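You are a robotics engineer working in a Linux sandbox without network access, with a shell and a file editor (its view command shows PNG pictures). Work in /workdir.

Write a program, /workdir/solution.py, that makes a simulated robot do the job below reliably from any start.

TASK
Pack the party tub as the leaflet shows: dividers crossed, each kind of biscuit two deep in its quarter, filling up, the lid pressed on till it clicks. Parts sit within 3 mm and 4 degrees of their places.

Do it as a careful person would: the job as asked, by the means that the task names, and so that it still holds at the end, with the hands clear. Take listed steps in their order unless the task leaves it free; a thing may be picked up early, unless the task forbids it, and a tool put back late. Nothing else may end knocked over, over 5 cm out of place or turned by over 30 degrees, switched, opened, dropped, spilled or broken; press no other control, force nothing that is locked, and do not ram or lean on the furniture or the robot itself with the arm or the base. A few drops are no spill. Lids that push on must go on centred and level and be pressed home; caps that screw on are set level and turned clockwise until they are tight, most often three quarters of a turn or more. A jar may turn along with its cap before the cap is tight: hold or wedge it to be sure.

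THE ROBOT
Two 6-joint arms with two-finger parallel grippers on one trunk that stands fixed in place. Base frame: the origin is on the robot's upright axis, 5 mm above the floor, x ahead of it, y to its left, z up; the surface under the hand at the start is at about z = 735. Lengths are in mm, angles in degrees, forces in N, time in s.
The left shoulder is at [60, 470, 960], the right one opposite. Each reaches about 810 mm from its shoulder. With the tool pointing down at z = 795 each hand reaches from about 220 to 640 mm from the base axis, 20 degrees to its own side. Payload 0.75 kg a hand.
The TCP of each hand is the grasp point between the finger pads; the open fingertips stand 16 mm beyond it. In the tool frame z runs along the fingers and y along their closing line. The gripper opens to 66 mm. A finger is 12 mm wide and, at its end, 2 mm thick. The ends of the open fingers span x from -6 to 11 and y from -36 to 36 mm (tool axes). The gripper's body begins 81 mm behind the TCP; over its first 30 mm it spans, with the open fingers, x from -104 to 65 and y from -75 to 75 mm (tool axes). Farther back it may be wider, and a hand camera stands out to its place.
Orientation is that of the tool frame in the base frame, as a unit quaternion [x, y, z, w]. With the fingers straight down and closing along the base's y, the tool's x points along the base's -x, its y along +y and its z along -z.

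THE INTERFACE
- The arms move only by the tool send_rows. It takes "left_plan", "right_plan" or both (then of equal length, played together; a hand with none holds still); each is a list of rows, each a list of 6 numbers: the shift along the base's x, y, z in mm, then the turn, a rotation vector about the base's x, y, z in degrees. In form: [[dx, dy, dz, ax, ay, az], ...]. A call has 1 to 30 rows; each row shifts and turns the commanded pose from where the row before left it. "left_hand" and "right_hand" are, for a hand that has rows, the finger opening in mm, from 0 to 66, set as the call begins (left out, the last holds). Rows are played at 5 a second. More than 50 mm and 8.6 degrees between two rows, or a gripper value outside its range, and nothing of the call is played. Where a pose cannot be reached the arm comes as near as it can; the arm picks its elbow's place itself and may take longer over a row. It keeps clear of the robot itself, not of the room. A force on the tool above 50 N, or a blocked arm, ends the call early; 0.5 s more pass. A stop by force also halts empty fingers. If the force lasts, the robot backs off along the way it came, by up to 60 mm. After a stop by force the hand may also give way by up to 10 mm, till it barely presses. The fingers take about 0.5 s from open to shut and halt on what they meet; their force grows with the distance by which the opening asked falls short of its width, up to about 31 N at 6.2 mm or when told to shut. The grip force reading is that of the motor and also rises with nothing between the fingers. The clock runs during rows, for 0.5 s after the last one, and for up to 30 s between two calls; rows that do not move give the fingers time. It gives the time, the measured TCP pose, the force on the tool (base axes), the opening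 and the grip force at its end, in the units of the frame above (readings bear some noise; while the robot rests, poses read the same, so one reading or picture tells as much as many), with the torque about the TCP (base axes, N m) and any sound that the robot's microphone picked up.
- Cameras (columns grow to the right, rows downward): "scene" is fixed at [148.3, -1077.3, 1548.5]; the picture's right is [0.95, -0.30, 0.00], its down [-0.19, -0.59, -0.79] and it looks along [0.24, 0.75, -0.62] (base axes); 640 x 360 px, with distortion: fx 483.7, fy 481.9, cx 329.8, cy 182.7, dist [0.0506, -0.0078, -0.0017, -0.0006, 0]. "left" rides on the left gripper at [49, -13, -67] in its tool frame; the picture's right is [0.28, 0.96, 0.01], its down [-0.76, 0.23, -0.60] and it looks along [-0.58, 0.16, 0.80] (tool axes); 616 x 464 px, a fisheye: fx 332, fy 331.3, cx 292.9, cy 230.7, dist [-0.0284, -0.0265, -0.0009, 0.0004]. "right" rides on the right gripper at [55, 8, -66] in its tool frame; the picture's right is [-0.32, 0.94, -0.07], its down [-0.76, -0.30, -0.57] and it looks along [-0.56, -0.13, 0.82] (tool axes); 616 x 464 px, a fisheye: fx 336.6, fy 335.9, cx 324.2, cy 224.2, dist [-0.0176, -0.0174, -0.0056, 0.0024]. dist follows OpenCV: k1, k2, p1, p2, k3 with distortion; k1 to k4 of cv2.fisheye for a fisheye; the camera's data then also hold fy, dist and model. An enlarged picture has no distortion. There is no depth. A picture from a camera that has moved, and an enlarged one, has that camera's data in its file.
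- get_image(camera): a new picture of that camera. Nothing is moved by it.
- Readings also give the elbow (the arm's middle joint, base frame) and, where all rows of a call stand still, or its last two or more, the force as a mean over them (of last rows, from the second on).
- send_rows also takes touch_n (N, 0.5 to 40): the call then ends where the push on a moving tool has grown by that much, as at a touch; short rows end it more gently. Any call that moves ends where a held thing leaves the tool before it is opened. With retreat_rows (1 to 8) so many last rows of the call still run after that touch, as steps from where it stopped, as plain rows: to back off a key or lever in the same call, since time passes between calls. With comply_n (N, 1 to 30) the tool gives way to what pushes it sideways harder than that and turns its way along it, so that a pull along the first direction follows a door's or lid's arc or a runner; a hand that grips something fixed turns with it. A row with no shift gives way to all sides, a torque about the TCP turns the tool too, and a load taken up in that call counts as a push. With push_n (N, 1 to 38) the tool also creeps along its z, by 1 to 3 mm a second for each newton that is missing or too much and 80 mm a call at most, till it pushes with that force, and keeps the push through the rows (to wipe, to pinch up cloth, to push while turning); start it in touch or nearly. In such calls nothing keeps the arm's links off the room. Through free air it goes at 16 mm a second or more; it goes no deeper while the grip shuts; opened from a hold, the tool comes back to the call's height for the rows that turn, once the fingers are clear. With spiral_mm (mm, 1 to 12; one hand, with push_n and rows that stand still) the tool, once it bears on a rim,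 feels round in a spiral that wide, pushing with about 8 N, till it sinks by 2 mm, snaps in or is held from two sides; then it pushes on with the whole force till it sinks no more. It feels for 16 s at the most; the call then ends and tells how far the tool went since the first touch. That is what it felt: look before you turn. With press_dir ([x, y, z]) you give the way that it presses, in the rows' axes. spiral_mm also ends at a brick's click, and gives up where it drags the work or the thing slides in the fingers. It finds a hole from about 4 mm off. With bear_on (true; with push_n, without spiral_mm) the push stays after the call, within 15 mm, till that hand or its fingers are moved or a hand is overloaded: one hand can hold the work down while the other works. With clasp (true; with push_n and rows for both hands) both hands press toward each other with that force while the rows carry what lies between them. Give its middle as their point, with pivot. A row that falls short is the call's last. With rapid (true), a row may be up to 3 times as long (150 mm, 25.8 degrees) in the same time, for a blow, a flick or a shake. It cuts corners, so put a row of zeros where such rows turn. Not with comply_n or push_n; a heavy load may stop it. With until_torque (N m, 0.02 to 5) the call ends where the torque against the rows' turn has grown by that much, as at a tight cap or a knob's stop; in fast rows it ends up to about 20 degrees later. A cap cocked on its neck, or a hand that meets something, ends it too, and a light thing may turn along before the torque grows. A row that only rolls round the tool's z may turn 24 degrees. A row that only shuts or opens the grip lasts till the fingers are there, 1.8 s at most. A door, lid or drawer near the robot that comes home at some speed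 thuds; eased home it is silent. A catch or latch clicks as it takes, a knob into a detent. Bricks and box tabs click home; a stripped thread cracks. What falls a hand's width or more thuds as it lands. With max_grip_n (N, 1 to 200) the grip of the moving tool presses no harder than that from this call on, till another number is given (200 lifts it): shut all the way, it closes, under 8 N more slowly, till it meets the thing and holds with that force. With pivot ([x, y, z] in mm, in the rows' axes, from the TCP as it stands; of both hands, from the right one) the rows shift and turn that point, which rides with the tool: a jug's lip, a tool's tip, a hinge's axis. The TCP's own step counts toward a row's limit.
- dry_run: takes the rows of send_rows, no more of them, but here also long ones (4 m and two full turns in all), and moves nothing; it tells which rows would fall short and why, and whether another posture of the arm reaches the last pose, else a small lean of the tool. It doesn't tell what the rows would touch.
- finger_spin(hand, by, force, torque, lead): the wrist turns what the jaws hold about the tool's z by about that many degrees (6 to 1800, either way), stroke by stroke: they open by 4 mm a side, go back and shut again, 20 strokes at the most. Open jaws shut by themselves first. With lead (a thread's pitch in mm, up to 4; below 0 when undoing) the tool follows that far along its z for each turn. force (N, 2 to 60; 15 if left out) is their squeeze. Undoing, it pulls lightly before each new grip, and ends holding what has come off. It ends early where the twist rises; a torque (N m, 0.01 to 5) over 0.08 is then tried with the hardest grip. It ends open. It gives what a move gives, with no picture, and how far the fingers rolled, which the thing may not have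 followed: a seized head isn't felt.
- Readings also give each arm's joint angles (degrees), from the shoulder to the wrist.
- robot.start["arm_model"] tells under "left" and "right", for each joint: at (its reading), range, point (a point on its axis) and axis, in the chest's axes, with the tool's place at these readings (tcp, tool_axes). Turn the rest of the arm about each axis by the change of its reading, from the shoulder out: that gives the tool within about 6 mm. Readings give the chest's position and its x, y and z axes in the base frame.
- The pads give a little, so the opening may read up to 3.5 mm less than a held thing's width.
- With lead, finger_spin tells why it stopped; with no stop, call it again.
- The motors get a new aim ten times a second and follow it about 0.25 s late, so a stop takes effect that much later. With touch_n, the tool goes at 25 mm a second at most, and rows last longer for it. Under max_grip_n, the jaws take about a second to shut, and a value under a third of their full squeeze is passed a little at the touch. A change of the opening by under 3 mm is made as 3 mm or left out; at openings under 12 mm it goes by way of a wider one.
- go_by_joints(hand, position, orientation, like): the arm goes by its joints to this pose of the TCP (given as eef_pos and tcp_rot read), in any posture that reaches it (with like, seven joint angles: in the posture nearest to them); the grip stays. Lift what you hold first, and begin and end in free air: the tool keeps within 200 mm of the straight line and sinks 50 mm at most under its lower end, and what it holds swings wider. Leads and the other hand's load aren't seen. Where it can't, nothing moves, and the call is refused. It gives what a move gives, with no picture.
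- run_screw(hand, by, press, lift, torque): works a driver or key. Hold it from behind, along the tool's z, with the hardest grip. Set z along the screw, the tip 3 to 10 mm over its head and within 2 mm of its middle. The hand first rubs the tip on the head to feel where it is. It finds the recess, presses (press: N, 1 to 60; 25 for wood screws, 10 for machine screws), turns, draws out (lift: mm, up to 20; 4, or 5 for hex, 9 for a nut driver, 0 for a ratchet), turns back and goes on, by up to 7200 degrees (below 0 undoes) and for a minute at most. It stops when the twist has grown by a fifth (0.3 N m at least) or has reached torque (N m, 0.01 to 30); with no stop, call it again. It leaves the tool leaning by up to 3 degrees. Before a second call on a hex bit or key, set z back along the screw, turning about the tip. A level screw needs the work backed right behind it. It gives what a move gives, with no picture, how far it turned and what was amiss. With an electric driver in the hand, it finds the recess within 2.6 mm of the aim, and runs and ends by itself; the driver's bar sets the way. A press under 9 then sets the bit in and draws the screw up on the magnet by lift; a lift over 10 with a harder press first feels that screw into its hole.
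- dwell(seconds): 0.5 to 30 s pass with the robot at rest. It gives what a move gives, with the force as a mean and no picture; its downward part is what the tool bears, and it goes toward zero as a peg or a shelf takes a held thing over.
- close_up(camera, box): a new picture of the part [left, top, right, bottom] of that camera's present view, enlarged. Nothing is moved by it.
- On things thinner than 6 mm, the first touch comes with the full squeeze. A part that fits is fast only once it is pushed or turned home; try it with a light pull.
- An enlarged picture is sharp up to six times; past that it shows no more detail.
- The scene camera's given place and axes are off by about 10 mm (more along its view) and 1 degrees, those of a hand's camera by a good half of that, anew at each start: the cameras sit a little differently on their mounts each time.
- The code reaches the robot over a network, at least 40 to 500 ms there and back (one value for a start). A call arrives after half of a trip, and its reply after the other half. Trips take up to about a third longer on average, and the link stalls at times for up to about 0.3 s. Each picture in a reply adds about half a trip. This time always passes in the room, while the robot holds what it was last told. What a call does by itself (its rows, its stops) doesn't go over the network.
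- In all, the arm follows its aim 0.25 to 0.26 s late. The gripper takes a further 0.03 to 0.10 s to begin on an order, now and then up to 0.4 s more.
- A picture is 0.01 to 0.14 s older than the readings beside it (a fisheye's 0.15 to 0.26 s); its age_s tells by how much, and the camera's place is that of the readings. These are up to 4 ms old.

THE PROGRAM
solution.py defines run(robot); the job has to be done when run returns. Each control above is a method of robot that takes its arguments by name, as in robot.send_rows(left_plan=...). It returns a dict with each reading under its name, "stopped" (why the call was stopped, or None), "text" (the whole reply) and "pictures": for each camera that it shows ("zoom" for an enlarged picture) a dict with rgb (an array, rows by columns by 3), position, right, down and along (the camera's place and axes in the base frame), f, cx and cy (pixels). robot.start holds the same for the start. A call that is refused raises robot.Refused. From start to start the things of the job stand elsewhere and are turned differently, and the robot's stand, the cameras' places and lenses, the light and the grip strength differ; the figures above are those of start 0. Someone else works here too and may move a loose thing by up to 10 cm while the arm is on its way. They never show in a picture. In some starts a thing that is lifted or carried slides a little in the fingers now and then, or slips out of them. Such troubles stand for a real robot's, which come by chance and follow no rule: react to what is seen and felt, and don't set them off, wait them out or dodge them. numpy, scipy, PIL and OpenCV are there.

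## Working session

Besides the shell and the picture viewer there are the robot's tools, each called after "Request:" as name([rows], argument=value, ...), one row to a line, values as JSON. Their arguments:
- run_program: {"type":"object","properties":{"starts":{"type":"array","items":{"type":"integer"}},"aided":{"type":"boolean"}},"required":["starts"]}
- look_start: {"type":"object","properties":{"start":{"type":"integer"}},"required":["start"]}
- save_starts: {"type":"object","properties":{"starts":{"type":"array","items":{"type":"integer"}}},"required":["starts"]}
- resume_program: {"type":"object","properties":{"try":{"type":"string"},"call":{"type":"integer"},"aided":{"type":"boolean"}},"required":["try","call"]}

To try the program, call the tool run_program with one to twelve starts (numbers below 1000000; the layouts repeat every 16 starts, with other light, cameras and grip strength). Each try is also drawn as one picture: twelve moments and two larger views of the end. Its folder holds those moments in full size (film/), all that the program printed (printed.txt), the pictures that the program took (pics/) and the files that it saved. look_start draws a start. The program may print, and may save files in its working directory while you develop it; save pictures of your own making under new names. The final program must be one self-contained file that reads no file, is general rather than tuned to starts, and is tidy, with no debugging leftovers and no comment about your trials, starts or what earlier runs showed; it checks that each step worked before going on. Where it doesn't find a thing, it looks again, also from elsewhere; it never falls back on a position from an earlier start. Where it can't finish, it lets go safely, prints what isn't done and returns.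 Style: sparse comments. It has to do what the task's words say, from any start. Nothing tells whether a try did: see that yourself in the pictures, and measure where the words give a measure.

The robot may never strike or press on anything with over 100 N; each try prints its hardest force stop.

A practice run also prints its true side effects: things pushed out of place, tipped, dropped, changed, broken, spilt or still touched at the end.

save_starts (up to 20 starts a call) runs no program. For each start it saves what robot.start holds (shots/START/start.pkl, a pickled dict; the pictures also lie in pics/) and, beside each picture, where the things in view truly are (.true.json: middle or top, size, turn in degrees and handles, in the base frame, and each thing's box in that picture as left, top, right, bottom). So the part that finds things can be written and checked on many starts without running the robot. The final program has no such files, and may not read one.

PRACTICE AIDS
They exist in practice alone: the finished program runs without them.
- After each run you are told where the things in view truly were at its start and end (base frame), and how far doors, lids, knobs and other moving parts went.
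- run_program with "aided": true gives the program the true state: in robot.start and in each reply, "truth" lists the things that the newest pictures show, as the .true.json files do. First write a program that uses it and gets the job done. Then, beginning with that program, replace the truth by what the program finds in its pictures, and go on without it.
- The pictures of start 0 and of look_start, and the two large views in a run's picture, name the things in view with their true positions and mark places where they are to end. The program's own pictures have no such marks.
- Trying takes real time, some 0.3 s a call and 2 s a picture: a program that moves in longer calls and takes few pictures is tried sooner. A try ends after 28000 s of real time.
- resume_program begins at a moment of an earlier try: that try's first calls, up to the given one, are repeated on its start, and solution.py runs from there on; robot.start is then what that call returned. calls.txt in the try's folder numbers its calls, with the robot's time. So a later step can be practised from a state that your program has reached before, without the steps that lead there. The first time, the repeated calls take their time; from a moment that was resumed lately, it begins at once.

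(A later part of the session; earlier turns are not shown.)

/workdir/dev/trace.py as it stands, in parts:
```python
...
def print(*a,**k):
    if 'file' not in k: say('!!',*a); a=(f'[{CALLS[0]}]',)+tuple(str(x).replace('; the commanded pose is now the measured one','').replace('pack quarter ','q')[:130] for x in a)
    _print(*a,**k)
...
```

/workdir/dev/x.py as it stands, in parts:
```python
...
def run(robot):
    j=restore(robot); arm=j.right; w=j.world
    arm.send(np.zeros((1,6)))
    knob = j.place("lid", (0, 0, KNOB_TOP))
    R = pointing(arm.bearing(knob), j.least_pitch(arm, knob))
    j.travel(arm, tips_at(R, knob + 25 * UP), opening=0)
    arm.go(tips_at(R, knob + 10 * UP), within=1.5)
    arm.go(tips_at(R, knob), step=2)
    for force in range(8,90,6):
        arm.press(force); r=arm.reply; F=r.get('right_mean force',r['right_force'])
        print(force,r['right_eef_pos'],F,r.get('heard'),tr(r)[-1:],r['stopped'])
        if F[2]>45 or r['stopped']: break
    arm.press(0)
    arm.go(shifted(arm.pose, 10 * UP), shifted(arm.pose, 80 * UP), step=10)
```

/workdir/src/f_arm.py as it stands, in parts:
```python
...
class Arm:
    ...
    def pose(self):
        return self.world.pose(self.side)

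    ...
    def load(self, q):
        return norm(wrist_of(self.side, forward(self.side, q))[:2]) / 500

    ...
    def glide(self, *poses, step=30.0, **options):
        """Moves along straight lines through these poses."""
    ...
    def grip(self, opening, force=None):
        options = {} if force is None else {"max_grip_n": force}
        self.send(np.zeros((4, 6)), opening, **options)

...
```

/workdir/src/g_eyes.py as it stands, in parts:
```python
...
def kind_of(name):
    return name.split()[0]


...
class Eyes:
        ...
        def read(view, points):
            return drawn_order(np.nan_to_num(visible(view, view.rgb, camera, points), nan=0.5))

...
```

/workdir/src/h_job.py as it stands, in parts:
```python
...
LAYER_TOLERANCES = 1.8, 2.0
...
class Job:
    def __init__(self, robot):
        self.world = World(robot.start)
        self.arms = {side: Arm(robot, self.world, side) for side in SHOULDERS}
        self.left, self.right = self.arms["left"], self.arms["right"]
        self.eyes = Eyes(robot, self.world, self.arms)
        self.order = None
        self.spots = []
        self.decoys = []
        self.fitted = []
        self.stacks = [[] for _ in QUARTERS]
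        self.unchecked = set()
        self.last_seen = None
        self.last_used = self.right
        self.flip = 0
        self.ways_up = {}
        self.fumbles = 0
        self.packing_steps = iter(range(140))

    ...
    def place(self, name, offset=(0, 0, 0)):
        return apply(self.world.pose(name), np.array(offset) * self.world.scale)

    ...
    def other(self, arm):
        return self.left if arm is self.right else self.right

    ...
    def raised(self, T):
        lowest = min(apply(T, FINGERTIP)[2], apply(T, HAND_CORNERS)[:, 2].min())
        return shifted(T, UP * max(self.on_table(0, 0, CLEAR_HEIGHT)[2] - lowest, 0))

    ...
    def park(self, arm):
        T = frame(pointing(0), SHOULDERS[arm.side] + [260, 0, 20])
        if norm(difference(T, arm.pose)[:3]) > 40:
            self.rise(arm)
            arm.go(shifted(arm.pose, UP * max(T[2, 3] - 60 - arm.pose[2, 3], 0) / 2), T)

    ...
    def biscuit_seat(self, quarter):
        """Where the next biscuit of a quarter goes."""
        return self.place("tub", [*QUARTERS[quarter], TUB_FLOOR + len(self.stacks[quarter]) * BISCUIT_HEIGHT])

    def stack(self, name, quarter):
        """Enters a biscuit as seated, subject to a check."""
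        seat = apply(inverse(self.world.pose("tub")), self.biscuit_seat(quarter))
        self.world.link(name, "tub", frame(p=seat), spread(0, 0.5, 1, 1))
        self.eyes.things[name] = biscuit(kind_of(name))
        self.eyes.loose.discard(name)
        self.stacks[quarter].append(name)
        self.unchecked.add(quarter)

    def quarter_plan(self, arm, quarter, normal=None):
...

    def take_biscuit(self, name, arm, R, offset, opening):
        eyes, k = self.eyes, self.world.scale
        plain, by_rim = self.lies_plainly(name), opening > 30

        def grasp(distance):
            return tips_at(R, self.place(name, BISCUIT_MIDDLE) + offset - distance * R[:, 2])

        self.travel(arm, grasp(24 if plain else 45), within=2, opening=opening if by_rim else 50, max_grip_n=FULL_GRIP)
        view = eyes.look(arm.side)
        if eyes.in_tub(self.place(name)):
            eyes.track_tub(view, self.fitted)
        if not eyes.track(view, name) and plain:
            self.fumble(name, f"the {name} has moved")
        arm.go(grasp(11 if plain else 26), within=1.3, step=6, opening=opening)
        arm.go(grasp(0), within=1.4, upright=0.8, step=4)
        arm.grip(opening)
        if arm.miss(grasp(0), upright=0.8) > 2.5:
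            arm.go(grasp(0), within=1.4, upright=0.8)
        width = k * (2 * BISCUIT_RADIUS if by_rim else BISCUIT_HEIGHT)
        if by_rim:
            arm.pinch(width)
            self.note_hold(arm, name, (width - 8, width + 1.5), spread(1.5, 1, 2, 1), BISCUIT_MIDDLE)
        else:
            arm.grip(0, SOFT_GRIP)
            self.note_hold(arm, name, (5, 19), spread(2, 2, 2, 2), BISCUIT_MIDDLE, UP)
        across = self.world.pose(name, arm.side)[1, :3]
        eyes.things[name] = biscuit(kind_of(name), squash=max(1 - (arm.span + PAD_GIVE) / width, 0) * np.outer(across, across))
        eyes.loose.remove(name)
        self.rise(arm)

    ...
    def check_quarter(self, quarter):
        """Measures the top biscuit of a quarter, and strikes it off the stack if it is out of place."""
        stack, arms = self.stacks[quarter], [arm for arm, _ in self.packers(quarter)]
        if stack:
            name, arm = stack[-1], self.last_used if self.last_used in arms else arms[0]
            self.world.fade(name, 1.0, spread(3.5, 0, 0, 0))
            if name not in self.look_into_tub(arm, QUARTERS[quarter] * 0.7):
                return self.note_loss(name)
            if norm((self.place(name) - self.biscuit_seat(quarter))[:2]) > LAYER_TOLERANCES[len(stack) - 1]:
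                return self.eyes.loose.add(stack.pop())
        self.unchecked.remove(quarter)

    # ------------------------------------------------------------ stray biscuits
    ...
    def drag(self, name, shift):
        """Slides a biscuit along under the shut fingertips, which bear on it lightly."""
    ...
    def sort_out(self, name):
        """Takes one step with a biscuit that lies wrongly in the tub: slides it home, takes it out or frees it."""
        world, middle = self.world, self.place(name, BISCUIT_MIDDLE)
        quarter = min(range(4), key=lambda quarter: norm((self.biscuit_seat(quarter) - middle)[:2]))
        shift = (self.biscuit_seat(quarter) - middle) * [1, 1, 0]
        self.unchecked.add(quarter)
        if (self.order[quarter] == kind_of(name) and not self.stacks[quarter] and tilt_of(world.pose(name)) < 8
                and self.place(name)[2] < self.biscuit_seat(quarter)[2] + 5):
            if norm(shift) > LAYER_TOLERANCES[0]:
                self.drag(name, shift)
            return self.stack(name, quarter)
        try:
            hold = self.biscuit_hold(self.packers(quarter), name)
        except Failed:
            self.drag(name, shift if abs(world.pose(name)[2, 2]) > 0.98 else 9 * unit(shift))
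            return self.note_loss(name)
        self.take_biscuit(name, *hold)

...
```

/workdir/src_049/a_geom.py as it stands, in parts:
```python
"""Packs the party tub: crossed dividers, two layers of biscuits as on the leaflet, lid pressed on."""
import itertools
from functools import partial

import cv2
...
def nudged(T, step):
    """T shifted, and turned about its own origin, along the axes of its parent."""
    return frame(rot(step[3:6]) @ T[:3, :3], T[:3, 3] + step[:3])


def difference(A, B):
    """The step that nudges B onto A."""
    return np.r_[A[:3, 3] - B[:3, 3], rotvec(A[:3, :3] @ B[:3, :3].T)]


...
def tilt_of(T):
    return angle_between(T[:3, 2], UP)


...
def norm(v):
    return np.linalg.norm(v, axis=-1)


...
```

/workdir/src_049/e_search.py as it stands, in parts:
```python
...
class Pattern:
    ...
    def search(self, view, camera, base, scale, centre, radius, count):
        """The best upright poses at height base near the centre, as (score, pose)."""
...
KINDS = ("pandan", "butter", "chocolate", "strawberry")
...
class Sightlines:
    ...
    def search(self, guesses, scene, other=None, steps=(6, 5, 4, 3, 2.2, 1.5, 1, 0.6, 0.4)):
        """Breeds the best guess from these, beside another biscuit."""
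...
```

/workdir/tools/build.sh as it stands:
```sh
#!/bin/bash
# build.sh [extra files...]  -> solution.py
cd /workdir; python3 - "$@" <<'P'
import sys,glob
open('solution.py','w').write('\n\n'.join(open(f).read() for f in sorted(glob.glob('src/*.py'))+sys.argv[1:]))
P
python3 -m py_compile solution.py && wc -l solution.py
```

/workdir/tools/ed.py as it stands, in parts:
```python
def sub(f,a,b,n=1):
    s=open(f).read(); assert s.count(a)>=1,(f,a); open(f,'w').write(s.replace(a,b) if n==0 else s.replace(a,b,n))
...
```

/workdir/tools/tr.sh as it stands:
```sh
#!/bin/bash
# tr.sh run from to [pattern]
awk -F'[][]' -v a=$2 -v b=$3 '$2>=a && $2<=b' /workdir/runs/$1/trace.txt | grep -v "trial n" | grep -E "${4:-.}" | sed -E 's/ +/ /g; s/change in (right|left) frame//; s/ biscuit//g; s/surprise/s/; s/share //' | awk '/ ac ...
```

```bash
cd /workdir && for s in 131 132 133; do echo "== $s"; grep "== drag\|TUB est\|PLACE\|== sort_out" runs/050_start$s/trace.txt | grep -B2 -A2 "sort_out" | sed 's/| true//; s/ biscuit//; s/toolx.*//' | grep -v "sort_out\|^--" | cut -c1-100; done; for d in runs/03[57]* runs/041*; do echo -n "${d: -2}:$(grep -c '== drag' $d/trace.txt)/$(grep -c '== sort_out' $d/trace.txt) "; done; for d in runs/049* runs/050*; do echo -n "${d: -3}:$(grep -c '== sort_out' $d/trace.txt) "; done
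```

```text
== 131
[317]    PLACE ch r L 0 [ 0.7 -0.2  3.6] tilt 3 pitch 12 room -0.3 
[321]    TUB est bu [1.1 0.5]; st [-0.5  0.6]?; pa [ 0.6 -0.1]; ch [ 2.2 -1.5]  
[321] == drag chocolate 4
[338]    TUB est bu [1.1 0.5]; st [-0.5  0.6]?; pa [ 0.6 -0.1]; ch [-1.3 -0.9]  
== 132
[264]    PLACE pa r L 0 [-0.3  0.2  3.6] tilt 1 pitch 1 room 0.6 
[268]    TUB est bu [ 0.6 -1.4]?; st [-0.3 -0.2]; pa [-2.3  1.7]  
[268] == drag pandan 2
[283]    TUB est bu [ 0.6 -1.4]?; st [-0.5 -0.1]; pa [-0.1  0.8]  
== 133
[143]    PLACE bu l L 0 [-0.2  1.1  8.4] tilt 2 pitch 1 room 0.4 
[147]    TUB est bu [-0.0  0.0]?  
[157] == drag butter 9
[167]    TUB est bu [2.5 4.7]  
[167] == drag butter 9
[176]    TUB est bu [1.8 3.5]  
[176] == drag butter 9
[190]    TUB est bu [1.8 1.4]  
[190] == drag butter 9
[205]    TUB est bu [ 0.7 -0.0]  
56:0/1 62:0/1 63:0/0 64:2/4 65:1/10 66:0/0 67:0/5 68:0/0 69:6/16 70:0/0 71:0/0 72:5/6 73:0/0 74:2/2 75:0/0 76:0/0 77:0/1 78:0/0 79:1/1 80:0/0 81:0/1 82:0/0 85:0/0 88:2/2 89:0/0 90:1/3 91:1/3 92:0/0 93:0/0 94:0/1 120:2 121:0 122:0 123:1 124:0 125:2 126:1 127:2 128:0 129:1 130:1 131:1 132:1 133:4 134:3 135:0 
```

```bash
cd /workdir && tools/tr.sh 050_start133 118 178 | cut -c1-125 | grep -v "divider\|== " | grep -v "grip [0-9.]* 200"; python3 - <<'P'
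import pickle,numpy as np
L=pickle.load(open('/workdir/runs/050_start133/log.pkl','rb'))
for n in range(138,147):
    f,k,r=L[n]
    if 'left_eef_pos' in r: print(n,np.array(k.get('left_plan',[[0]*6])).sum(0).round(1),r['left_eef_pos'],r.get('left_mean force'),r['left_opening'],r['left_grip_force'],r.get('heard'))
P
```

```text
[118] go left calls 1 err [-0.7 1.4 -0.6 0.2 -0.1 0.2] F [1.14, -1.63, 5.15]
[119] fit left butter 7 n42/42 1.00 s 0.4 =>  [ 0.2 0.3 0.1 0.0 0.1 -0.2] k 0.934
[120] go left calls 1 err [-0.5 0.6 -0.6 0.2 -0.1 -0.1] F [-2.92, 5.06, 5.22]
[122] go left calls 2 err [ 0.0 -0.0 -0.7 -0.0 -0.0 -0.1] F [2.16, -5.8, -6.74]
[123] grip 49.6 -> 50.0 0.1
[133] close_on butter 7 tips in thing [ 1.6 -0.9 6.5] pitch 0 depth -0.0 F 2.2
[137] go left calls 3 err [ 0.1 0.8 -0.8 0.3 0.1 0.2] F [-11.32, 18.98, 0.32]
[138] fit left butter 7 n35/35 1.00 s 0.3 =>  [-0.0 -0.1 0.2 -0.1 0.4 -0.0] k 0.934
[138] held butter 7 True slide [-0.0 -0.0 0.0 -0.0 0.0 -0.0]
[138] fit left tub n63/64 0.98 s 1.9 =>  [-0.4 -0.2 1.8 0.2 0.5 -0.2] k 0.935
[139] go left calls 1 err [-0.5 0.1 -2.7 0.0 -0.0 -0.2] F [-0.27, 1.29, 3.45]
[140] fit left butter 7 n35/35 1.00 s 0.1 =>  [-0.0 0.0 0.0 -0.0 0.1 -0.0] k 0.935
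[140] held butter 7 True slide [-0.0 -0.0 0.0 -0.0 0.0 -0.0]
[140] fit left tub n110/122 0.90 s 0.8 =>  [ 0.1 0.4 -0.3 -0.0 0.0 0.1] k 0.934
[143] go left calls 3 err [-0.5 0.8 0.5 0.3 0.3 -0.1] F [2.87, -2.99, -6.88]
[143] PLACE bu l L 0 [-0.2 1.1 8.4] tilt 2 pitch 1 room 0.4 toolx [0.0 1.0]
[144] grip 41.9 -> 41.4 0.0
[147] fit left tub n50/50 1.00 s 1.0 =>  [-0.3 -0.1 0.4 0.3 -0.1 -0.3] k 0.934
[147] fit left butter 7 n7/42 0.17 s 1.3
[147] TUB est bu [-0.0 0.0]? | true 
[151] fit right tub n43/48 0.90 s 1.0 =>  [ 0.1 -1.1 -0.4 0.3 -0.0 -0.0] k 0.934
[151] fit right butter 6 n42/42 1.00 s 0.6 =>  [ 0.2 -0.5 0.7 0.1 0.1 -0.4] k 0.934
[151] fit right pandan 2 n38/42 0.90 s 0.5 =>  [ 0.2 0.1 0.1 -0.1 -0.0 0.3] k 0.935
[151] fit right chocolate 1 n33/42 0.79 s 0.3 =>  [-0.1 -0.1 0.1 -0.0 0.0 -0.0] k 0.934
[151] fit right chocolate 8 n34/42 0.81 s 0.7 =>  [ 0.0 0.1 -0.2 0.0 0.0 -0.2] k 0.934
[151] fit right strawberry 5 n41/42 0.98 s 0.5 =>  [-0.0 -0.1 0.1 -0.2 -0.1 0.9] k 0.934
[151] fit right strawberry 4 n32/33 0.97 s 0.7 =>  [-0.0 -0.1 0.2 -0.1 0.0 0.3] k 0.934
[151] notice_biscuits -> ['butter 6', 'pandan 2', 'chocolate 1', 'chocolate 8', 'strawberry 5', 'strawberry 4']
[153] fit right tub n112/121 0.93 s 0.6 =>  [-0.2 -0.5 0.1 -0.0 -0.1 0.0] k 0.934
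[155] fit right tub n150/184 0.82 s 0.6 =>  [ 0.7 -0.3 -0.3 -0.0 0.0 0.0] k 0.935
[157] fit right tub n136/161 0.84 s 0.6 =>  [-0.0 0.4 -0.5 -0.0 -0.0 0.1] k 0.935
[157] STRAY butt at [-32.3 42.9 14.9] [-32.2 44.6 8.3] t0 | true
[159] fit right tub n119/139 0.86 s 0.7 =>  [-0.1 0.4 -0.5 -0.0 -0.0 -0.1] k 0.935
[161] go right calls 2 err [-0.3 0.1 -0.2 -0.0 0.0 -0.1] F [1.37, 0.48, -6.48]
[164] fit right tub n74/83 0.89 s 0.3 =>  [-0.1 -0.1 -0.3 -0.1 -0.1 0.0] k 0.935
[164] fit right butter 9 n13/13 1.00 s 0.5
[167] fit right tub n51/52 0.98 s 0.6 =>  [ 0.3 -0.3 -0.2 0.1 0.1 -0.0] k 0.935
[167] fit right butter 9 n40/40 1.00 s 1.6 =>  [ 2.6 4.6 0.8 -0.0 -0.0 -0.0] k 0.935
[167] TUB est bu [2.5 4.7] | true 
[169] fit right tub n125/140 0.89 s 0.8 =>  [-0.5 -0.1 -0.5 0.0 -0.1 -0.1] k 0.935
[170] go right calls 1 err [-0.5 -0.4 -1.0 -0.1 0.2 0.0] F [2.73, 4.78, 4.47]
[173] fit right tub n68/74 0.92 s 0.5 =>  [-0.4 0.1 -0.2 -0.1 0.1 0.1] k 0.935
[173] fit right butter 9 n15/15 1.00 s 0.5
[176] fit right tub n52/52 1.00 s 0.4 =>  [ 0.0 0.1 -0.2 0.0 0.1 -0.0] k 0.935
[176] fit right butter 9 n39/40 0.97 s 1.3 =>  [ 1.9 3.3 0.7 -0.1 -0.0 -0.0] k 0.935
[176] TUB est bu [1.8 3.5] | true 
[178] fit right tub n106/125 0.85 s 0.4 =>  [-0.4 -0.3 -0.0 -0.0 0.0 -0.0] k 0.935
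139 [ -0.3  -2.4 -45.4   0.5  -0.8  -0.1] [371.0, -25.6, 777.1] [-0.27, 1.29, 3.45] 38.6 1.6 None
141 [ 3.4  0.  -3.8 -0.4 -0.1  0. ] [372.0, -27.6, 775.7] [-2.26, 2.45, 4.39] 38.6 1.7 None
142 [-1.   2.4 -2.1  0.5  0.3  0. ] [373.0, -26.0, 773.1] [-4.56, 6.59, 3.24] 38.6 1.6 None
143 [ 1.6 -7.5 28.8 -2.1 -1.5 -0.2] [371.3, -24.4, 773.5] [2.87, -2.99, -6.88] 38.6 1.7 None
144 [0. 0. 0. 0. 0. 0.] [371.1, -24.5, 773.5] [6.19, -9.01, -7.2] 41.4 0.0 None
145 [-0.1  1.8 77.9 -0.3 -0.3 -0.2] [372.0, -27.4, 849.2] [0.61, -1.66, -7.63] 41.4 0.1 None
146 [  -0.8    0.2   28.2   16.4  -15.7 -107.6] [373.2, -29.3, 882.5] [12.29, -21.93, -1.54] 65.9 0.1 None
```

```bash
cd /workdir && python3 - <<'P'
exec(open('tools/ed.py').read())
sub('src/h_job.py','''        if (self.order[quarter] == kind_of(name) and not self.stacks[quarter] and tilt_of(world.pose(name)) < 8
                and self.place(name)[2] < self.biscuit_seat(quarter)[2] + 5):
''','''        self.corrections += 1
        # sliding may take the whole tub along, so every third time the biscuit is taken out instead
        if (self.order[quarter] == kind_of(name) and not self.stacks[quarter] and tilt_of(world.pose(name)) < 8
                and self.place(name)[2] < self.biscuit_seat(quarter)[2] + 5 and self.corrections % 3):
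''')
sub('src/h_job.py','''                return self.eyes.loose.add(stack.pop())
''','''                return self.eyes.loose.add(stack.pop())
            self.corrections = 0
''')
sub('src/h_job.py','''        self.fumbles = 0
        self.packing''','''        self.fumbles = self.corrections = 0
        self.packing''')
P
python3 - <<'P'
import pickle,glob,numpy as np,re
for d in sorted(glob.glob('/workdir/runs/0[2345]*')):
    try: t=open(d+'/trace.txt').read()
    except Exception: continue
    for m in re.finditer(r'\[(\d+)\] !! [^\n]*(left the)[^\n]*',t):
        n=int(m.group(1)); pre=t[:m.start()]; h=re.findall(r'\[(\d+)\]\s+close_on (\w+ \w+)',pre); st=re.findall(r'== (\w+)',pre)
        if not h or 'biscuit' not in h[-1][1]: continue
        L=pickle.load(open(d+'/log.pkl','rb')); tt=lambda i:[L[j][2]['time_s'] for j in range(i+1) if 'time_s' in L[j][2]][-1]
        s=re.search(r'STRAY[^\n]*true([^\n]*)',t[m.end():m.end()+9000])
        print(d[-12:],n,h[-1][1][:5],st[-1],'dt %.0f'%(tt(n)-tt(int(h[-1][0]))),s.group(1)[:75] if s else '','snap'*('heard snap' in t))
P
cat dev/dropdiv.py | head -20
```

```text
/021_start34 306 choco hover dt 8  
/021_start36 373 choco free_spot dt 14  snap
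/021_start47 318 panda hover dt 7  snap
/023_start49 177 butte hover dt 9  [-44.3  58.4  18.0] 23 
/023_start61 543 panda close_on dt 5  [ 23.5 186.3  10.0] 0 
/023_start61 583 panda close_on dt 5  [ 18.5 185.5  10.0] 0 
DROPPED=set()
_hv=Job.hover
def _hover(s,arm,target,**k):
    if arm.held in SLOTS and arm.held not in DROPPED:
        name=arm.held; DROPPED.add(name); t=RNG[0].uniform(0,1)
        A=s.raised(arm.pose); B=s.raised(target()); s.park(s.left)
        arm.glide(nudged(A,difference(B,A)*t)); arm.glide(B,opening=12); arm.grip(0)
        say('DROP',name,f'{t:.2f}')
    return _hv(s,arm,target,**k)
Job.hover=_hover
RNG=[]
def _td(n):
    f=getattr(Job,n)
    def g(s,name):
        c=s.place(name,17*UP); D=[d for d in TRUTH['now'] if d['name']=='tub divider']
        if D and name in DROPPED: d=min(D,key=lambda d:norm(d['centre']-c)); print(n,name[:5],'err',c-d['centre'],f"tilt {tilt_of(s.world.pose(name)):.0f}/{d['tilt']}",'tub'*s.eyes.in_tub(c),'lid'*s.eyes.within('lid',c))
        return f(s,name)
    setattr(Job,n,g)
_td('take_flat'); _td('take_upright')
_r0=runTraceback (most recent call last):
  File "<stdin>", line 10, in <module>
  File "<stdin>", line 8, in <lambda>
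IndexError: list index out of range
```

```bash
cd /workdir && cat > dev/dropbis.py <<'P'
COUNT=[0]; RNG=[]; WHICH=[]
_hv=Job.hover
def _hover(s,arm,target,**k):
    if kind_of(arm.held) in KINDS:
        n=sum(map(len,s.stacks))
        if n in WHICH:
            WHICH.remove(n); t=min(RNG[0].uniform(0.2,1.25),1)
            A=s.raised(arm.pose); B=s.raised(target()); s.park(s.other(arm))
            arm.glide(nudged(A,difference(B,A)*t)); w=arm.opening; arm.glide(arm.pose,opening=w+8); arm.grip(w)
            print('DROP',n,arm.held,f'{t:.2f}')
    return _hv(s,arm,target,**k)
Job.hover=_hover
_r0=run
def run(robot):
    RNG.append(np.random.default_rng(int(robot.start['pictures']['left']['rgb'].sum()))); r=RNG[0]
    WHICH[:]=[int(r.integers(0,4)),int(r.integers(4,8))]
    _r0(robot)
P
tools/build.sh dev/trace.py dev/dropbis.py
```

```text
2631 solution.py
```

Request:
run_program(starts=[136,137,138,139,140,141], aided=true)

```text
start 136: the program ran to its end; ended at 1179 s after 748 calls; force stops 0; side effects: none; picture: runs/053_start136/film.png
truly, at the start (base frame, mm): party tub middle [472.0, -197.0, 766.0], turned -73.0 degrees; tub divider middle [499.0, -559.0, 767.0], turned 158.0 degrees; tub divider middle [494.0, -627.0, 767.0], turned -178.0 degrees; pandan biscuit middle [355.0, -45.0, 752.0], turned -145.0 degrees; pandan biscuit middle [404.0, 99.0, 752.0], turned -150.0 degrees; chocolate biscuit middle [329.0, 151.0, 752.0], turned -147.0 degrees; chocolate biscuit middle [415.0, 190.0, 752.0], turned 60.0 degrees; strawberry biscuit middle [339.0, 88.0, 752.0], turned 22.0 degrees; strawberry biscuit middle [335.0, 17.0, 752.0], turned 159.0 degrees; butter biscuit middle [425.0, 45.0, 752.0], turned -148.0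 degrees; butter biscuit middle [421.0, -45.0, 752.0], turned 81.0 degrees; tub lid middle [477.0, -420.0, 766.0], turned 97.0 degrees; biscuit tray middle [387.0, 68.0, 746.0], turned -86.0 degrees; lower bearing block middle [515.0, 206.0, 750.0], turned -60.0 degrees; lower bearing block middle [496.0, 262.0, 750.0], turned -95.0 degrees; middle bearing block middle [580.0, 178.0, 762.0], turned -49.0 degrees
truly, at the end (base frame, mm): 
[129] DROP 0 butter biscuit 3 0.68
[136] pack the biscuits: the butter biscuit 3 has left the fingers
[333] pack the biscuits: the chocolate biscuit 7 has moved
[511] DROP 5 strawberry biscuit 5 0.39
[518] pack the biscuits: the strawberry biscuit 5 has left the fingers

start 137: the program ran to its end; ended at 1233 s after 709 calls; force stops 0; side effects: none; picture: runs/053_start137/film.png
truly, at the start (base frame, mm): party tub middle [402.0, -206.0, 764.0], turned -97.0 degrees; tub divider middle [371.0, -567.0, 766.0], turned 152.0 degrees; tub divider middle [324.0, -623.0, 766.0], turned 147.0 degrees; pandan biscuit middle [329.0, 52.0, 751.0], turned 169.0 degrees; pandan biscuit middle [407.0, 26.0, 751.0], turned -172.0 degrees; chocolate biscuit middle [412.0, 161.0, 751.0], turned -118.0 degrees; chocolate biscuit middle [391.0, 99.0, 751.0], turned -76.0 degrees; strawberry biscuit middle [315.0, -16.0, 751.0], turned -77.0 degrees; strawberry biscuit middle [390.0, -29.0, 751.0], turned -101.0 degrees; butter biscuit middle [351.0, 171.0, 751.0], turned -87.0 degrees; butter biscuit middle [338.0, 115.0, 751.0], turned 59.0 degrees; tub lid middle [405.0, -463.0, 765.0], turned -25.0 degrees; biscuit tray middle [364.0, 70.0, 746.0], turned -97.0 degrees; lower bearing block middle [542.0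, 215.0, 750.0], turned -114.0 degrees; middle bearing block middle [577.0, 158.0, 761.0], turned -87.0 degrees; lower bearing block middle [519.0, 293.0, 750.0], turned -41.0 degrees
truly, at the end (base frame, mm): party tub middle [400.0, -206.0, 764.0], turned -97.0 degrees; tub divider middle [401.0, -206.0, 762.0], turned -97.0 degrees; tub divider middle [401.0, -206.0, 762.0], turned 173.0 degrees; pandan biscuit middle [444.0, -173.0, 751.0], turned 138.0 degrees; pandan biscuit middle [444.0, -174.0, 763.0], turned 83.0 degrees; chocolate biscuit middle [433.0, -250.0, 763.0], turned -20.0 degrees; chocolate biscuit middle [432.0, -249.0, 751.0], turned 115.0 degrees; strawberry biscuit middle [356.0, -240.0, 751.0], turned -48.0 degrees; strawberry biscuit middle [357.0, -240.0, 763.0], turned -29.0 degrees; butter biscuit middle [369.0, -162.0, 763.0], turned -81.0 degrees; butter biscuit middle [368.0, -162.0, 751.0], turned 84.0 degrees; tub lid middle [400.0, -206.0, 797.0], turned -7.0 degrees; lid board middle [404.0, -506.0, 751.0], turned -118.0 degrees; handwheel roller middle [515.0, 632.0, 776.0], turned -41.0 degrees; lower bearing block middle [519.0, 293.0, 750.0], turned -41.0 degrees; roller rest middle [532.0, 674.0, 760.0], turned -41.0 degrees
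[280] DROP 2 chocolate biscuit 7 0.94
[287] pack the biscuits: the chocolate biscuit 7 has left the fingers
[586] DROP 6 chocolate biscuit 5 0.35
[593] pack the biscuits: the chocolate biscuit 5 has left the fingers

start 138: the program ran to its end; ended at 1025 s after 617 calls; force stops 0; side effects: biscuit pandan is still touched; biscuit pandan was dropped, not set down; picture: runs/053_start138/film.png
truly, at the start (base frame, mm): party tub middle [405.0, -177.0, 767.0], turned -68.0 degrees; tub divider middle [460.0, -527.0, 768.0], turned -173.0 degrees; tub divider middle [467.0, -584.0, 768.0], turned 165.0 degrees; chocolate biscuit middle [280.0, 111.0, 753.0], turned -124.0 degrees; chocolate biscuit middle [374.0, -3.0, 753.0], turned -167.0 degrees; pandan biscuit middle [266.0, 195.0, 753.0], turned -110.0 degrees; pandan biscuit middle [311.0, -30.0, 753.0], turned -75.0 degrees; strawberry biscuit middle [354.0, 109.0, 753.0], turned 92.0 degrees; strawberry biscuit middle [300.0, 41.0, 753.0], turned 76.0 degrees; butter biscuit middle [346.0, 188.0, 753.0], turned -106.0 degrees; butter biscuit middle [365.0, 51.0, 753.0], turned -74.0 degrees; tub lid middle [426.0, -407.0, 767.0], turned -80.0 degrees; biscuit tray middle [318.0, 83.0, 748.0], turned -82.0 degrees; lower bearing block middle [433.0, 232.0, 751.0], turned -122.0 degrees; middle bearing block middle [518.0, 249.0, 763.0], turned -80.0 degrees; middle bearing block middle [507.0, 315.0, 763.0], turned -39.0 degrees
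truly, at the end (base frame, mm): party tub middle [405.0, -179.0, 767.0], turned -68.0 degrees; tub divider middle [405.0, -180.0, 764.0], turned -68.0 degrees; tub divider middle [405.0, -180.0, 764.0], turned -158.0 degrees; chocolate biscuit middle [280.0, 112.0, 753.0], turned -124.0 degrees; chocolate biscuit middle [427.0, -128.0, 753.0], turned -168.0 degrees; pandan biscuit middle [318.0, -23.0, 823.0], turned -15.0 degrees; pandan biscuit middle [464.0, -201.0, 753.0], turned -118.0 degrees; strawberry biscuit middle [383.0, -232.0, 765.0], turned 55.0 degrees; strawberry biscuit middle [382.0, -232.0, 753.0], turned 31.0 degrees; butter biscuit middle [352.0, -157.0, 765.0], turned 153.0 degrees; butter biscuit middle [352.0, -157.0, 753.0], turned 90.0 degrees; tub lid middle [426.0, -407.0, 767.0], turned -80.0 degrees; biscuit tray middle [317.0, 84.0, 748.0], turned -82.0 degrees; lower bearing block middle [434.0, 358.0, 751.0], turned -56.0 degrees; lower bearing block middle [433.0, 232.0, 751.0], turned -122.0 degrees; upper bearing block middle [530.0, 378.0, 762.0], turned -117.0 degrees
[202] DROP 2 pandan biscuit 3 1.00
[209] pack the biscuits: the pandan biscuit 3 has left the fingers
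[434] DROP 6 pandan biscuit 8 0.82
[441] pack the biscuits: the pandan biscuit 8 has left the fingers
[484] pack the biscuits: the right arm did not get to its place
[496] pack the biscuits: the right arm did not get to its place
[507] pack the biscuits: the right arm did not get to its place
[518] pack the biscuits: the right arm did not get to its place
[529] pack the biscuits: the right arm did not get to its place
[540] pack the biscuits: the right arm did not get to its place
[551] pack the biscuits: the right arm did not get to its place
[562] pack the biscuits: the right arm did not get to its place
[573] pack the biscuits: the right arm did not get to its place
[584] pack the biscuits: the right arm did not get to its place
[595] clear the hands: the right arm did not get to its place
[606] clear the hands: the right arm did not get to its place
[617] clear the hands: the right arm did not get to its place
[617] Not done: pack the biscuits; press the lid on

start 139: the program ran to its end; ended at 1011 s after 670 calls; force stops 0; side effects: none; picture: runs/053_start139/film.png
truly, at the start (base frame, mm): party tub middle [352.0, -269.0, 760.0], turned 170.0 degrees; tub divider middle [315.0, -572.0, 762.0], turned 176.0 degrees; tub divider middle [303.0, -637.0, 762.0], turned 175.0 degrees; chocolate biscuit middle [322.0, 148.0, 747.0], turned -97.0 degrees; chocolate biscuit middle [409.0, 38.0, 747.0], turned -176.0 degrees; pandan biscuit middle [422.0, 129.0, 747.0], turned -43.0 degrees; pandan biscuit middle [374.0, -83.0, 747.0], turned 98.0 degrees; strawberry biscuit middle [295.0, -66.0, 747.0], turned -103.0 degrees; strawberry biscuit middle [344.0, 62.0, 747.0], turned 175.0 degrees; butter biscuit middle [327.0, -14.0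, 747.0], turned 141.0 degrees; butter biscuit middle [383.0, -9.0, 747.0], turned 35.0 degrees; tub lid middle [326.0, -450.0, 761.0], turned 84.0 degrees; biscuit tray middle [355.0, 31.0, 742.0], turned -102.0 degrees; middle bearing block middle [599.0, 92.0, 757.0], turned -109.0 degrees; lower bearing block middle [537.0, 198.0, 746.0], turned -79.0 degrees; lower bearing block middle [543.0, 252.0, 746.0], turned -72.0 degrees
truly, at the end (base frame, mm): party tub middle [349.0, -270.0, 760.0], turned 170.0 degrees; tub divider middle [349.0, -270.0, 758.0], turned -100.0 degrees; tub divider middle [349.0, -270.0, 758.0], turned 170.0 degrees; chocolate biscuit middle [393.0, -238.0, 759.0], turned -143.0 degrees; chocolate biscuit middle [393.0, -238.0, 747.0], turned -117.0 degrees; pandan biscuit middle [379.0, -315.0, 759.0], turned -127.0 degrees; strawberry biscuit middle [306.0, -300.0, 747.0], turned -88.0 degrees; strawberry biscuit middle [305.0, -301.0, 759.0], turned 23.0 degrees; butter biscuit middle [319.0, -226.0, 747.0], turned 171.0 degrees; butter biscuit middle [318.0, -228.0, 759.0], turned 66.0 degrees; tub lid middle [349.0, -270.0, 792.0], turned 170.0 degrees; lid board middle [314.0, -516.0, 747.0], turned -95.0 degrees; handwheel roller middle [610.0, 618.0, 772.0], turned -71.0 degrees; lower bearing block middle [543.0, 252.0, 746.0], turned -72.0 degrees; lower bearing block middle [537.0, 198.0, 746.0], turned -79.0 degrees; roller rest middle [645.0, 645.0, 756.0], turned -71.0 degrees
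[219] DROP 3 chocolate biscuit 7 1.00
[226] pack the biscuits: the chocolate biscuit 7 has left the fingers
[436] DROP 7 chocolate biscuit 3 1.00
[443] pack the biscuits: the chocolate biscuit 3 has left the fingers

start 140: the program ran to its end; ended at 1579 s after 845 calls; force stops 0; side effects: none; picture: runs/053_start140/film.png
truly, at the start (base frame, mm): party tub middle [360.0, -156.0, 758.0], turned -89.0 degrees; tub divider middle [311.0, -524.0, 760.0], turned 169.0 degrees; tub divider middle [300.0, -581.0, 760.0], turned 169.0 degrees; chocolate biscuit middle [341.0, 194.0, 744.0], turned 145.0 degrees; chocolate biscuit middle [344.0, 134.0, 744.0], turned 177.0 degrees; pandan biscuit middle [404.0, 207.0, 744.0], turned -132.0 degrees; pandan biscuit middle [422.0, 56.0, 744.0], turned 56.0 degrees; strawberry biscuit middle [338.0, 76.0, 744.0], turned -72.0 degrees; strawberry biscuit middle [330.0, 9.0, 744.0], turned -158.0 degrees; butter biscuit middle [412.0, 120.0, 744.0], turned 60.0 degrees; butter biscuit middle [418.0, -15.0, 744.0], turned -55.0 degrees; tub lid middle [336.0, -399.0, 759.0], turned 87.0 degrees; biscuit tray middle [376.0, 100.0, 738.0], turned -93.0 degrees; lower bearing block middle [504.0, 266.0, 743.0], turned -71.0 degrees; lower bearing block middle [473.0, 314.0, 743.0], turned -60.0 degrees; middle bearing block middle [568.0, 205.0, 754.0], turned -100.0 degrees
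truly, at the end (base frame, mm): party tub middle [358.0, -156.0, 758.0], turned -89.0 degrees; tub divider middle [359.0, -155.0, 756.0], turned -89.0 degrees; tub divider middle [359.0, -155.0, 756.0], turned -179.0 degrees; chocolate biscuit middle [398.0, -115.0, 757.0], turned 174.0 degrees; chocolate biscuit middle [397.0, -113.0, 744.0], turned -139.0 degrees; pandan biscuit middle [399.0, -197.0, 757.0], turned -178.0 degrees; pandan biscuit middle [401.0, -195.0, 744.0], turned -21.0 degrees; strawberry biscuit middle [319.0, -198.0, 744.0], turned -62.0 degrees; strawberry biscuit middle [317.0, -197.0, 757.0], turned -77.0 degrees; butter biscuit middle [315.0, -115.0, 757.0], turned 105.0 degrees; butter biscuit middle [316.0, -114.0, 744.0], turned -100.0 degrees; tub lid middle [358.0, -156.0, 793.0], turned 91.0 degrees; lid board middle [325.0, -452.0, 744.0], turned -101.0 degrees; lower bearing block middle [473.0, 314.0, 743.0], turned -60.0 degrees; lower bearing block middle [504.0, 266.0, 743.0], turned -71.0 degrees; upper bearing block middle [629.0, 364.0, 753.0], turned -54.0 degrees
[145] pack the biscuits: the strawberry biscuit 4 has moved
[173] DROP 1 strawberry biscuit 9 1.00
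[180] pack the biscuits: the strawberry biscuit 9 has left the fingers
[533] DROP 5 strawberry biscuit 6 1.00
[540] pack the biscuits: the strawberry biscuit 6 has left the fingers

start 141: the program ran to its end; ended at 1242 s after 735 calls; force stops 0; side effects: biscuit chocolate was dropped, not set down; picture: runs/053_start141/film.png
truly, at the start (base frame, mm): party tub middle [443.0, -149.0, 758.0], turned -88.0 degrees; tub divider middle [541.0, -462.0, 760.0], turned 157.0 degrees; tub divider middle [513.0, -490.0, 760.0], turned 156.0 degrees; pandan biscuit middle [468.0, 17.0, 746.0], turned -148.0 degrees; pandan biscuit middle [543.0, 207.0, 746.0], turned -123.0 degrees; chocolate biscuit middle [555.0, 148.0, 746.0], turned -120.0 degrees; chocolate biscuit middle [550.0, 80.0, 746.0], turned 59.0 degrees; strawberry biscuit middle [523.0, 21.0, 746.0], turned 37.0 degrees; strawberry biscuit middle [464.0, 213.0, 746.0], turned -19.0 degrees; butter biscuit middle [473.0, 140.0, 746.0], turned 39.0 degrees; butter biscuit middle [455.0, 89.0, 746.0], turned 64.0 degrees; tub lid middle [531.0, -323.0, 759.0], turned 4.0 degrees; biscuit tray middle [509.0, 111.0, 741.0], turned -96.0 degrees; lower bearing block middle [585.0, 321.0, 745.0], turned -87.0 degrees
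truly, at the end (base frame, mm): party tub middle [444.0, -159.0, 758.0], turned -89.0 degrees; tub divider middle [445.0, -159.0, 756.0], turned -89.0 degrees; tub divider middle [445.0, -159.0, 756.0], turned -179.0 degrees; pandan biscuit middle [479.0, -121.0, 746.0], turned 167.0 degrees; pandan biscuit middle [543.0, 207.0, 746.0], turned -123.0 degrees; chocolate biscuit middle [555.0, 148.0, 746.0], turned -120.0 degrees; chocolate biscuit middle [481.0, -192.0, 746.0], turned 4.0 degrees; strawberry biscuit middle [408.0, -193.0, 746.0], turned -22.0 degrees; strawberry biscuit middle [464.0, 213.0, 746.0], turned -19.0 degrees; butter biscuit middle [424.0, -107.0, 746.0], turned 12.0 degrees; butter biscuit middle [396.0, -134.0, 746.0], turned 10.0 degrees; tub lid middle [531.0, -324.0, 759.0], turned 4.0 degrees; lid board middle [566.0, -403.0, 746.0], turned -113.0 degrees; lower bearing block middle [574.0, 398.0, 745.0], turned -80.0 degrees; lower bearing block middle [585.0, 321.0, 745.0], turned -87.0 degrees; middle bearing block middle [660.0, 393.0, 757.0], turned -118.0 degrees
[272] DROP 2 chocolate biscuit 6 1.00
[279] pack the biscuits: the chocolate biscuit 6 has left the fingers
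[393] DROP 4 butter biscuit 1 0.90
[400] pack the biscuits: the butter biscuit 1 has left the fingers
[435] pack the biscuits: the fingers missed the butter biscuit 10
[461] pack the biscuits: the fingers missed the butter biscuit 13
[498] pack the biscuits: the right arm did not get to its place
[530] pack the biscuits: the fingers missed the butter biscuit 18
[555] pack the biscuits: the fingers missed the butter biscuit 21
[587] pack the biscuits: the fingers missed the butter biscuit 23
[613] pack the biscuits: the fingers missed the butter biscuit 24
[645] pack the biscuits: the fingers missed the butter biscuit 27
[685] pack the biscuits: the fingers missed the butter biscuit 29
[733] pack the biscuits: the fingers missed the butter biscuit 31
[735] Not done: pack the biscuits; press the lid on
```

```bash
cd /workdir
for s in 137 138 139 140 141; do echo "== $s"; grep "DROP\|== drag\|== sort_out\|== take_biscuit\|== set_down\|PLACE" runs/053_start$s/trace.txt | grep -A5 DROP | grep -v "^--\|sort_out" | sed 's/ biscuit//; s/== //; s/  *PLACE \(..\) . L \(.\).*/ PLACE \1\2/; s/ right//; s/ left//; s/take_biscuit/take/' | tr '\n' ' '; echo; done; tools/tr.sh 053_start138 441 486 | cut -c1-150 | grep -v "divider\|fit "
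```

```text
== 137
[280] !! DROP 2 chocolate 7 0.94 [302] drag chocolate 9 [315] drag chocolate 9 [332] take pandan 4 [586] !! DROP 6 chocolate 5 0.35 [612] take chocolate 10 [640] PLACE ch1 [646] take pandan 3 [671] PLACE pa1 
== 138
[202] !! DROP 2 pandan 3 1.00 [224] drag pandan 9 [243] take chocolate 5 [266] PLACE ch0 [273] take butter 1 [434] !! DROP 6 pandan 8 0.82 [456] take pandan 10 [473] set_down [485] set_down [496] set_down 
== 139
[219] !! DROP 3 chocolate 7 1.00 [241] drag chocolate 9 [266] take butter 1 [289] PLACE bu1 [295] take strawberry 4 [436] !! DROP 7 chocolate 3 1.00 [464] take chocolate 10 [484] set_down [491] take strawberry 4 
== 140
[173] !! DROP 1 strawberry 9 1.00 [195] drag strawberry 10 [210] take strawberry 11 [228] set_down [533] !! DROP 5 strawberry 6 1.00 [561] take strawberry 15 [579] set_down [586] take strawberry 16 
== 141
[272] !! DROP 2 chocolate 6 1.00 [294] drag chocolate 9 [315] take pandan 4 [339] PLACE pa0 [346] take butter 1 [393] !! DROP 4 butter 1 0.90 [415] drag butter 11 [422] take butter 10 

[441] !! pack thes: the pandan 8 has left the fingers
[441] == recover
[447] == note_loss pandan 8
[448] == pack_biscuits
[448] == find_stray pandan
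[450] notice_biscuits -> []
[450] == inspect pandan
[456] STRAY pand at [ 9.7 -34.0 17.1] [ 22.7 -34.9 22.0] t147 [ 46.0 -42.4 9.9] t3 | true [ 22.5 -35.0 20.0] t148 [ 46.5 -42.5 11.0] t0
[456] == note_loss pandan 9
[456] == sort_out pandan 10
[456] == take_biscuit pandan 10 right
[457] go right calls 1 err [-0.2 -0.5 -2.5 -0.1 -0.2 0.2] F [-3.42, -2.61, 3.11]
[460] go right calls 2 err [ 0.6 -0.1 -0.2 0.1 -0.0 -0.2] F [3.55, 2.24, 3.79]
[463] go right calls 3 err [ 1.1 0.4 0.4 -0.0 0.0 -0.0] F [21.48, 11.82, -6.61]
[464] grip 47.6 -> 47.9 0.2
[465] grip 45.9 200 -> 44.9 0.1
[466] grip 42.9 200 -> 42.8 2.0
[472] close_on pandan 10 tips in thing [ 4.5 1.2 -0.0] pitch 30 depth -0.2 F 1.3
[472] == note_hold right pandan 10
[473] == set_down right
[484] !! pack thes: the right arm did not get to its place
[484] == recover
[485] == pack_biscuits
[485] == set_down right
```

```bash
cd /workdir && python3 - <<'P'
exec(open('tools/ed.py').read())
sub('src/h_job.py','''        self.corrections += 1
        # sliding may take the whole tub along, so every third time the biscuit is taken out instead
        if (self.order[quarter] == kind_of(name) and not self.stacks[quarter] and tilt_of(world.pose(name)) < 8
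                and self.place(name)[2] < self.biscuit_seat(quarter)[2] + 5 and self.corrections % 3):
            if norm(shift) > LAYER_TOLERANCES[0]:
                self.drag(name, shift)
''','''        # sliding may take the whole tub along, so every third time the biscuit is taken out instead
        if self.seatings[name] % 3 and not self.stacks[quarter]:
            self.drag(name, shift)
''')
sub('src/h_job.py','''            self.corrections = 0
''','')
sub('src/h_job.py','''        self.fumbles = self.corrections = 0
''','''        self.seatings = Counter()
        self.fumbles = 0
''')
sub('src/h_job.py','''        self.stacks[quarter].append(name)
''','''        self.stacks[quarter].append(name)
        self.seatings[name] += 1
''')
sub('src/a_geom.py','import itertools\n','import itertools\nfrom collections import Counter\n')
import pickle,numpy as np
L=pickle.load(open('/workdir/runs/053_start138/log.pkl','rb'))
for n in (474,475,476,477,484):
    f,k,r=L[n]
    print(n,np.array(k['right_plan']).sum(0).round(1),r['right_eef_pos'],r['right_tcp_rot'],r.get('right_mean force'),r['right_joint angles'],[l for l in r['text'].split('\n') if not l.startswith(('left','right','time','chest','truth'))])
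P
tools/tr.sh 053_start141 400 465 | cut -c1-170 | grep -v "divider\|fit \|note_\|grip [0-9.]* 200\|notice"
```

```text
474 [-143.6  181.8  -84.6  -21.6  -66.6  -30.6] [298.4, -18.3, 827.0] [0.91, -0.248, 0.317, 0.1] None [75.6, 49.0, 0.0, 66.5, -37.1, 81.0, -62.4] []
475 [  2.8   5.  -27.9   1.   -1.1  -0.4] [298.5, -18.2, 827.0] [0.91, -0.248, 0.317, 0.1] None [75.6, 49.0, 0.0, 66.5, -37.1, 81.0, -62.5] []
476 [  1.7   1.  -31.3   0.2  -0.9  -0.4] [298.5, -18.2, 827.0] [0.91, -0.248, 0.317, 0.1] None [75.6, 49.0, 0.0, 66.5, -37.1, 81.0, -62.5] []
477 [  1.7   1.  -31.3   0.2  -0.9  -0.4] [298.5, -18.1, 827.0] [0.91, -0.248, 0.317, 0.1] None [75.6, 49.0, 0.0, 66.5, -37.1, 81.0, -62.5] []
484 [  1.7   0.8 -31.3   0.1  -0.9  -0.5] [298.5, -18.0, 827.0] [0.91, -0.248, 0.317, 0.1] None [75.6, 49.0, 0.0, 66.5, -37.1, 80.9, -62.5] []

[400] !! pack thes: the butter 1 has left the fingers
[400] == recover
[407] == pack_biscuits
[407] == find_stray butter
[409] == inspect butter
[415] STRAY butt at [-12.1 55.6 15.8] [-51.7 26.2 9.6] t1 [-21.5 51.8 9.6] t6 | true [-21.2 51.8 10.0] t0 [-51.1 25.8 10.0] t0
[415] == sort_out butter 11
[415] == drag butter 11
[418] go right calls 1 err [ 0.2 -0.2 0.6 0.1 -0.1 0.1] F [3.6, 3.35, 5.05]
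[422] == sort_out butter 10
[422] == take_biscuit butter 10 right
[423] go right calls 1 err [ 0.0 0.9 -0.1 -0.1 0.2 0.3] F [1.31, 2.35, 4.75]
[425] go right calls 1 err [ 0.6 -1.1 0.1 0.1 -0.2 -0.1] F [2.38, 3.46, 5.09]
[426] go right calls 1 err [-0.1 0.4 1.4 -0.0 -0.1 -0.3] F [-9.73, -9.62, 6.73]
[427] grip 49.2 -> 49.6 0.1
[434] close_on butter 10 tips in thing [0.1 0.9 7.8] pitch 9 depth -8.9 F 1.4
[435] grip 51.1 -> 51.1 0.0
[435] !! pack thes: the fingers missed the butter 10
[435] == recover
[436] == pack_biscuits
[436] == find_stray butter
[438] == inspect butter
[444] STRAY butt at [-59.1 15.1 15.8] [-23.5 47.5 8.4] t2 [-52.6 20.8 9.0] t2 | true [-22.4 46.8 10.0] t0 [-51.3 20.8 10.0] t0
[444] == sort_out butter 13
[444] == take_biscuit butter 13 right
[445] go right calls 1 err [-0.2 -1.1 0.6 0.0 0.1 -0.1] F [2.9, 2.59, 5.35]
[447] go right calls 1 err [-0.5 -0.0 -0.3 -0.1 0.3 0.1] F [-10.06, -9.62, 4.13]
[450] go right calls 3 err [-0.8 -0.7 -0.7 -0.0 0.1 -0.1] F [-5.86, -6.38, -2.2]
[451] grip 49.2 -> 49.0 0.2
[460] close_on butter 13 tips in thing [-0.4 -0.4 5.8] pitch 4 depth -2.7 F 2.0
[461] grip 44.9 -> 45.0 0.0
[461] !! pack thes: the fingers missed the butter 13
[461] == recover
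[462] == pack_biscuits
[462] == find_stray butter
[464] == inspect butter
```

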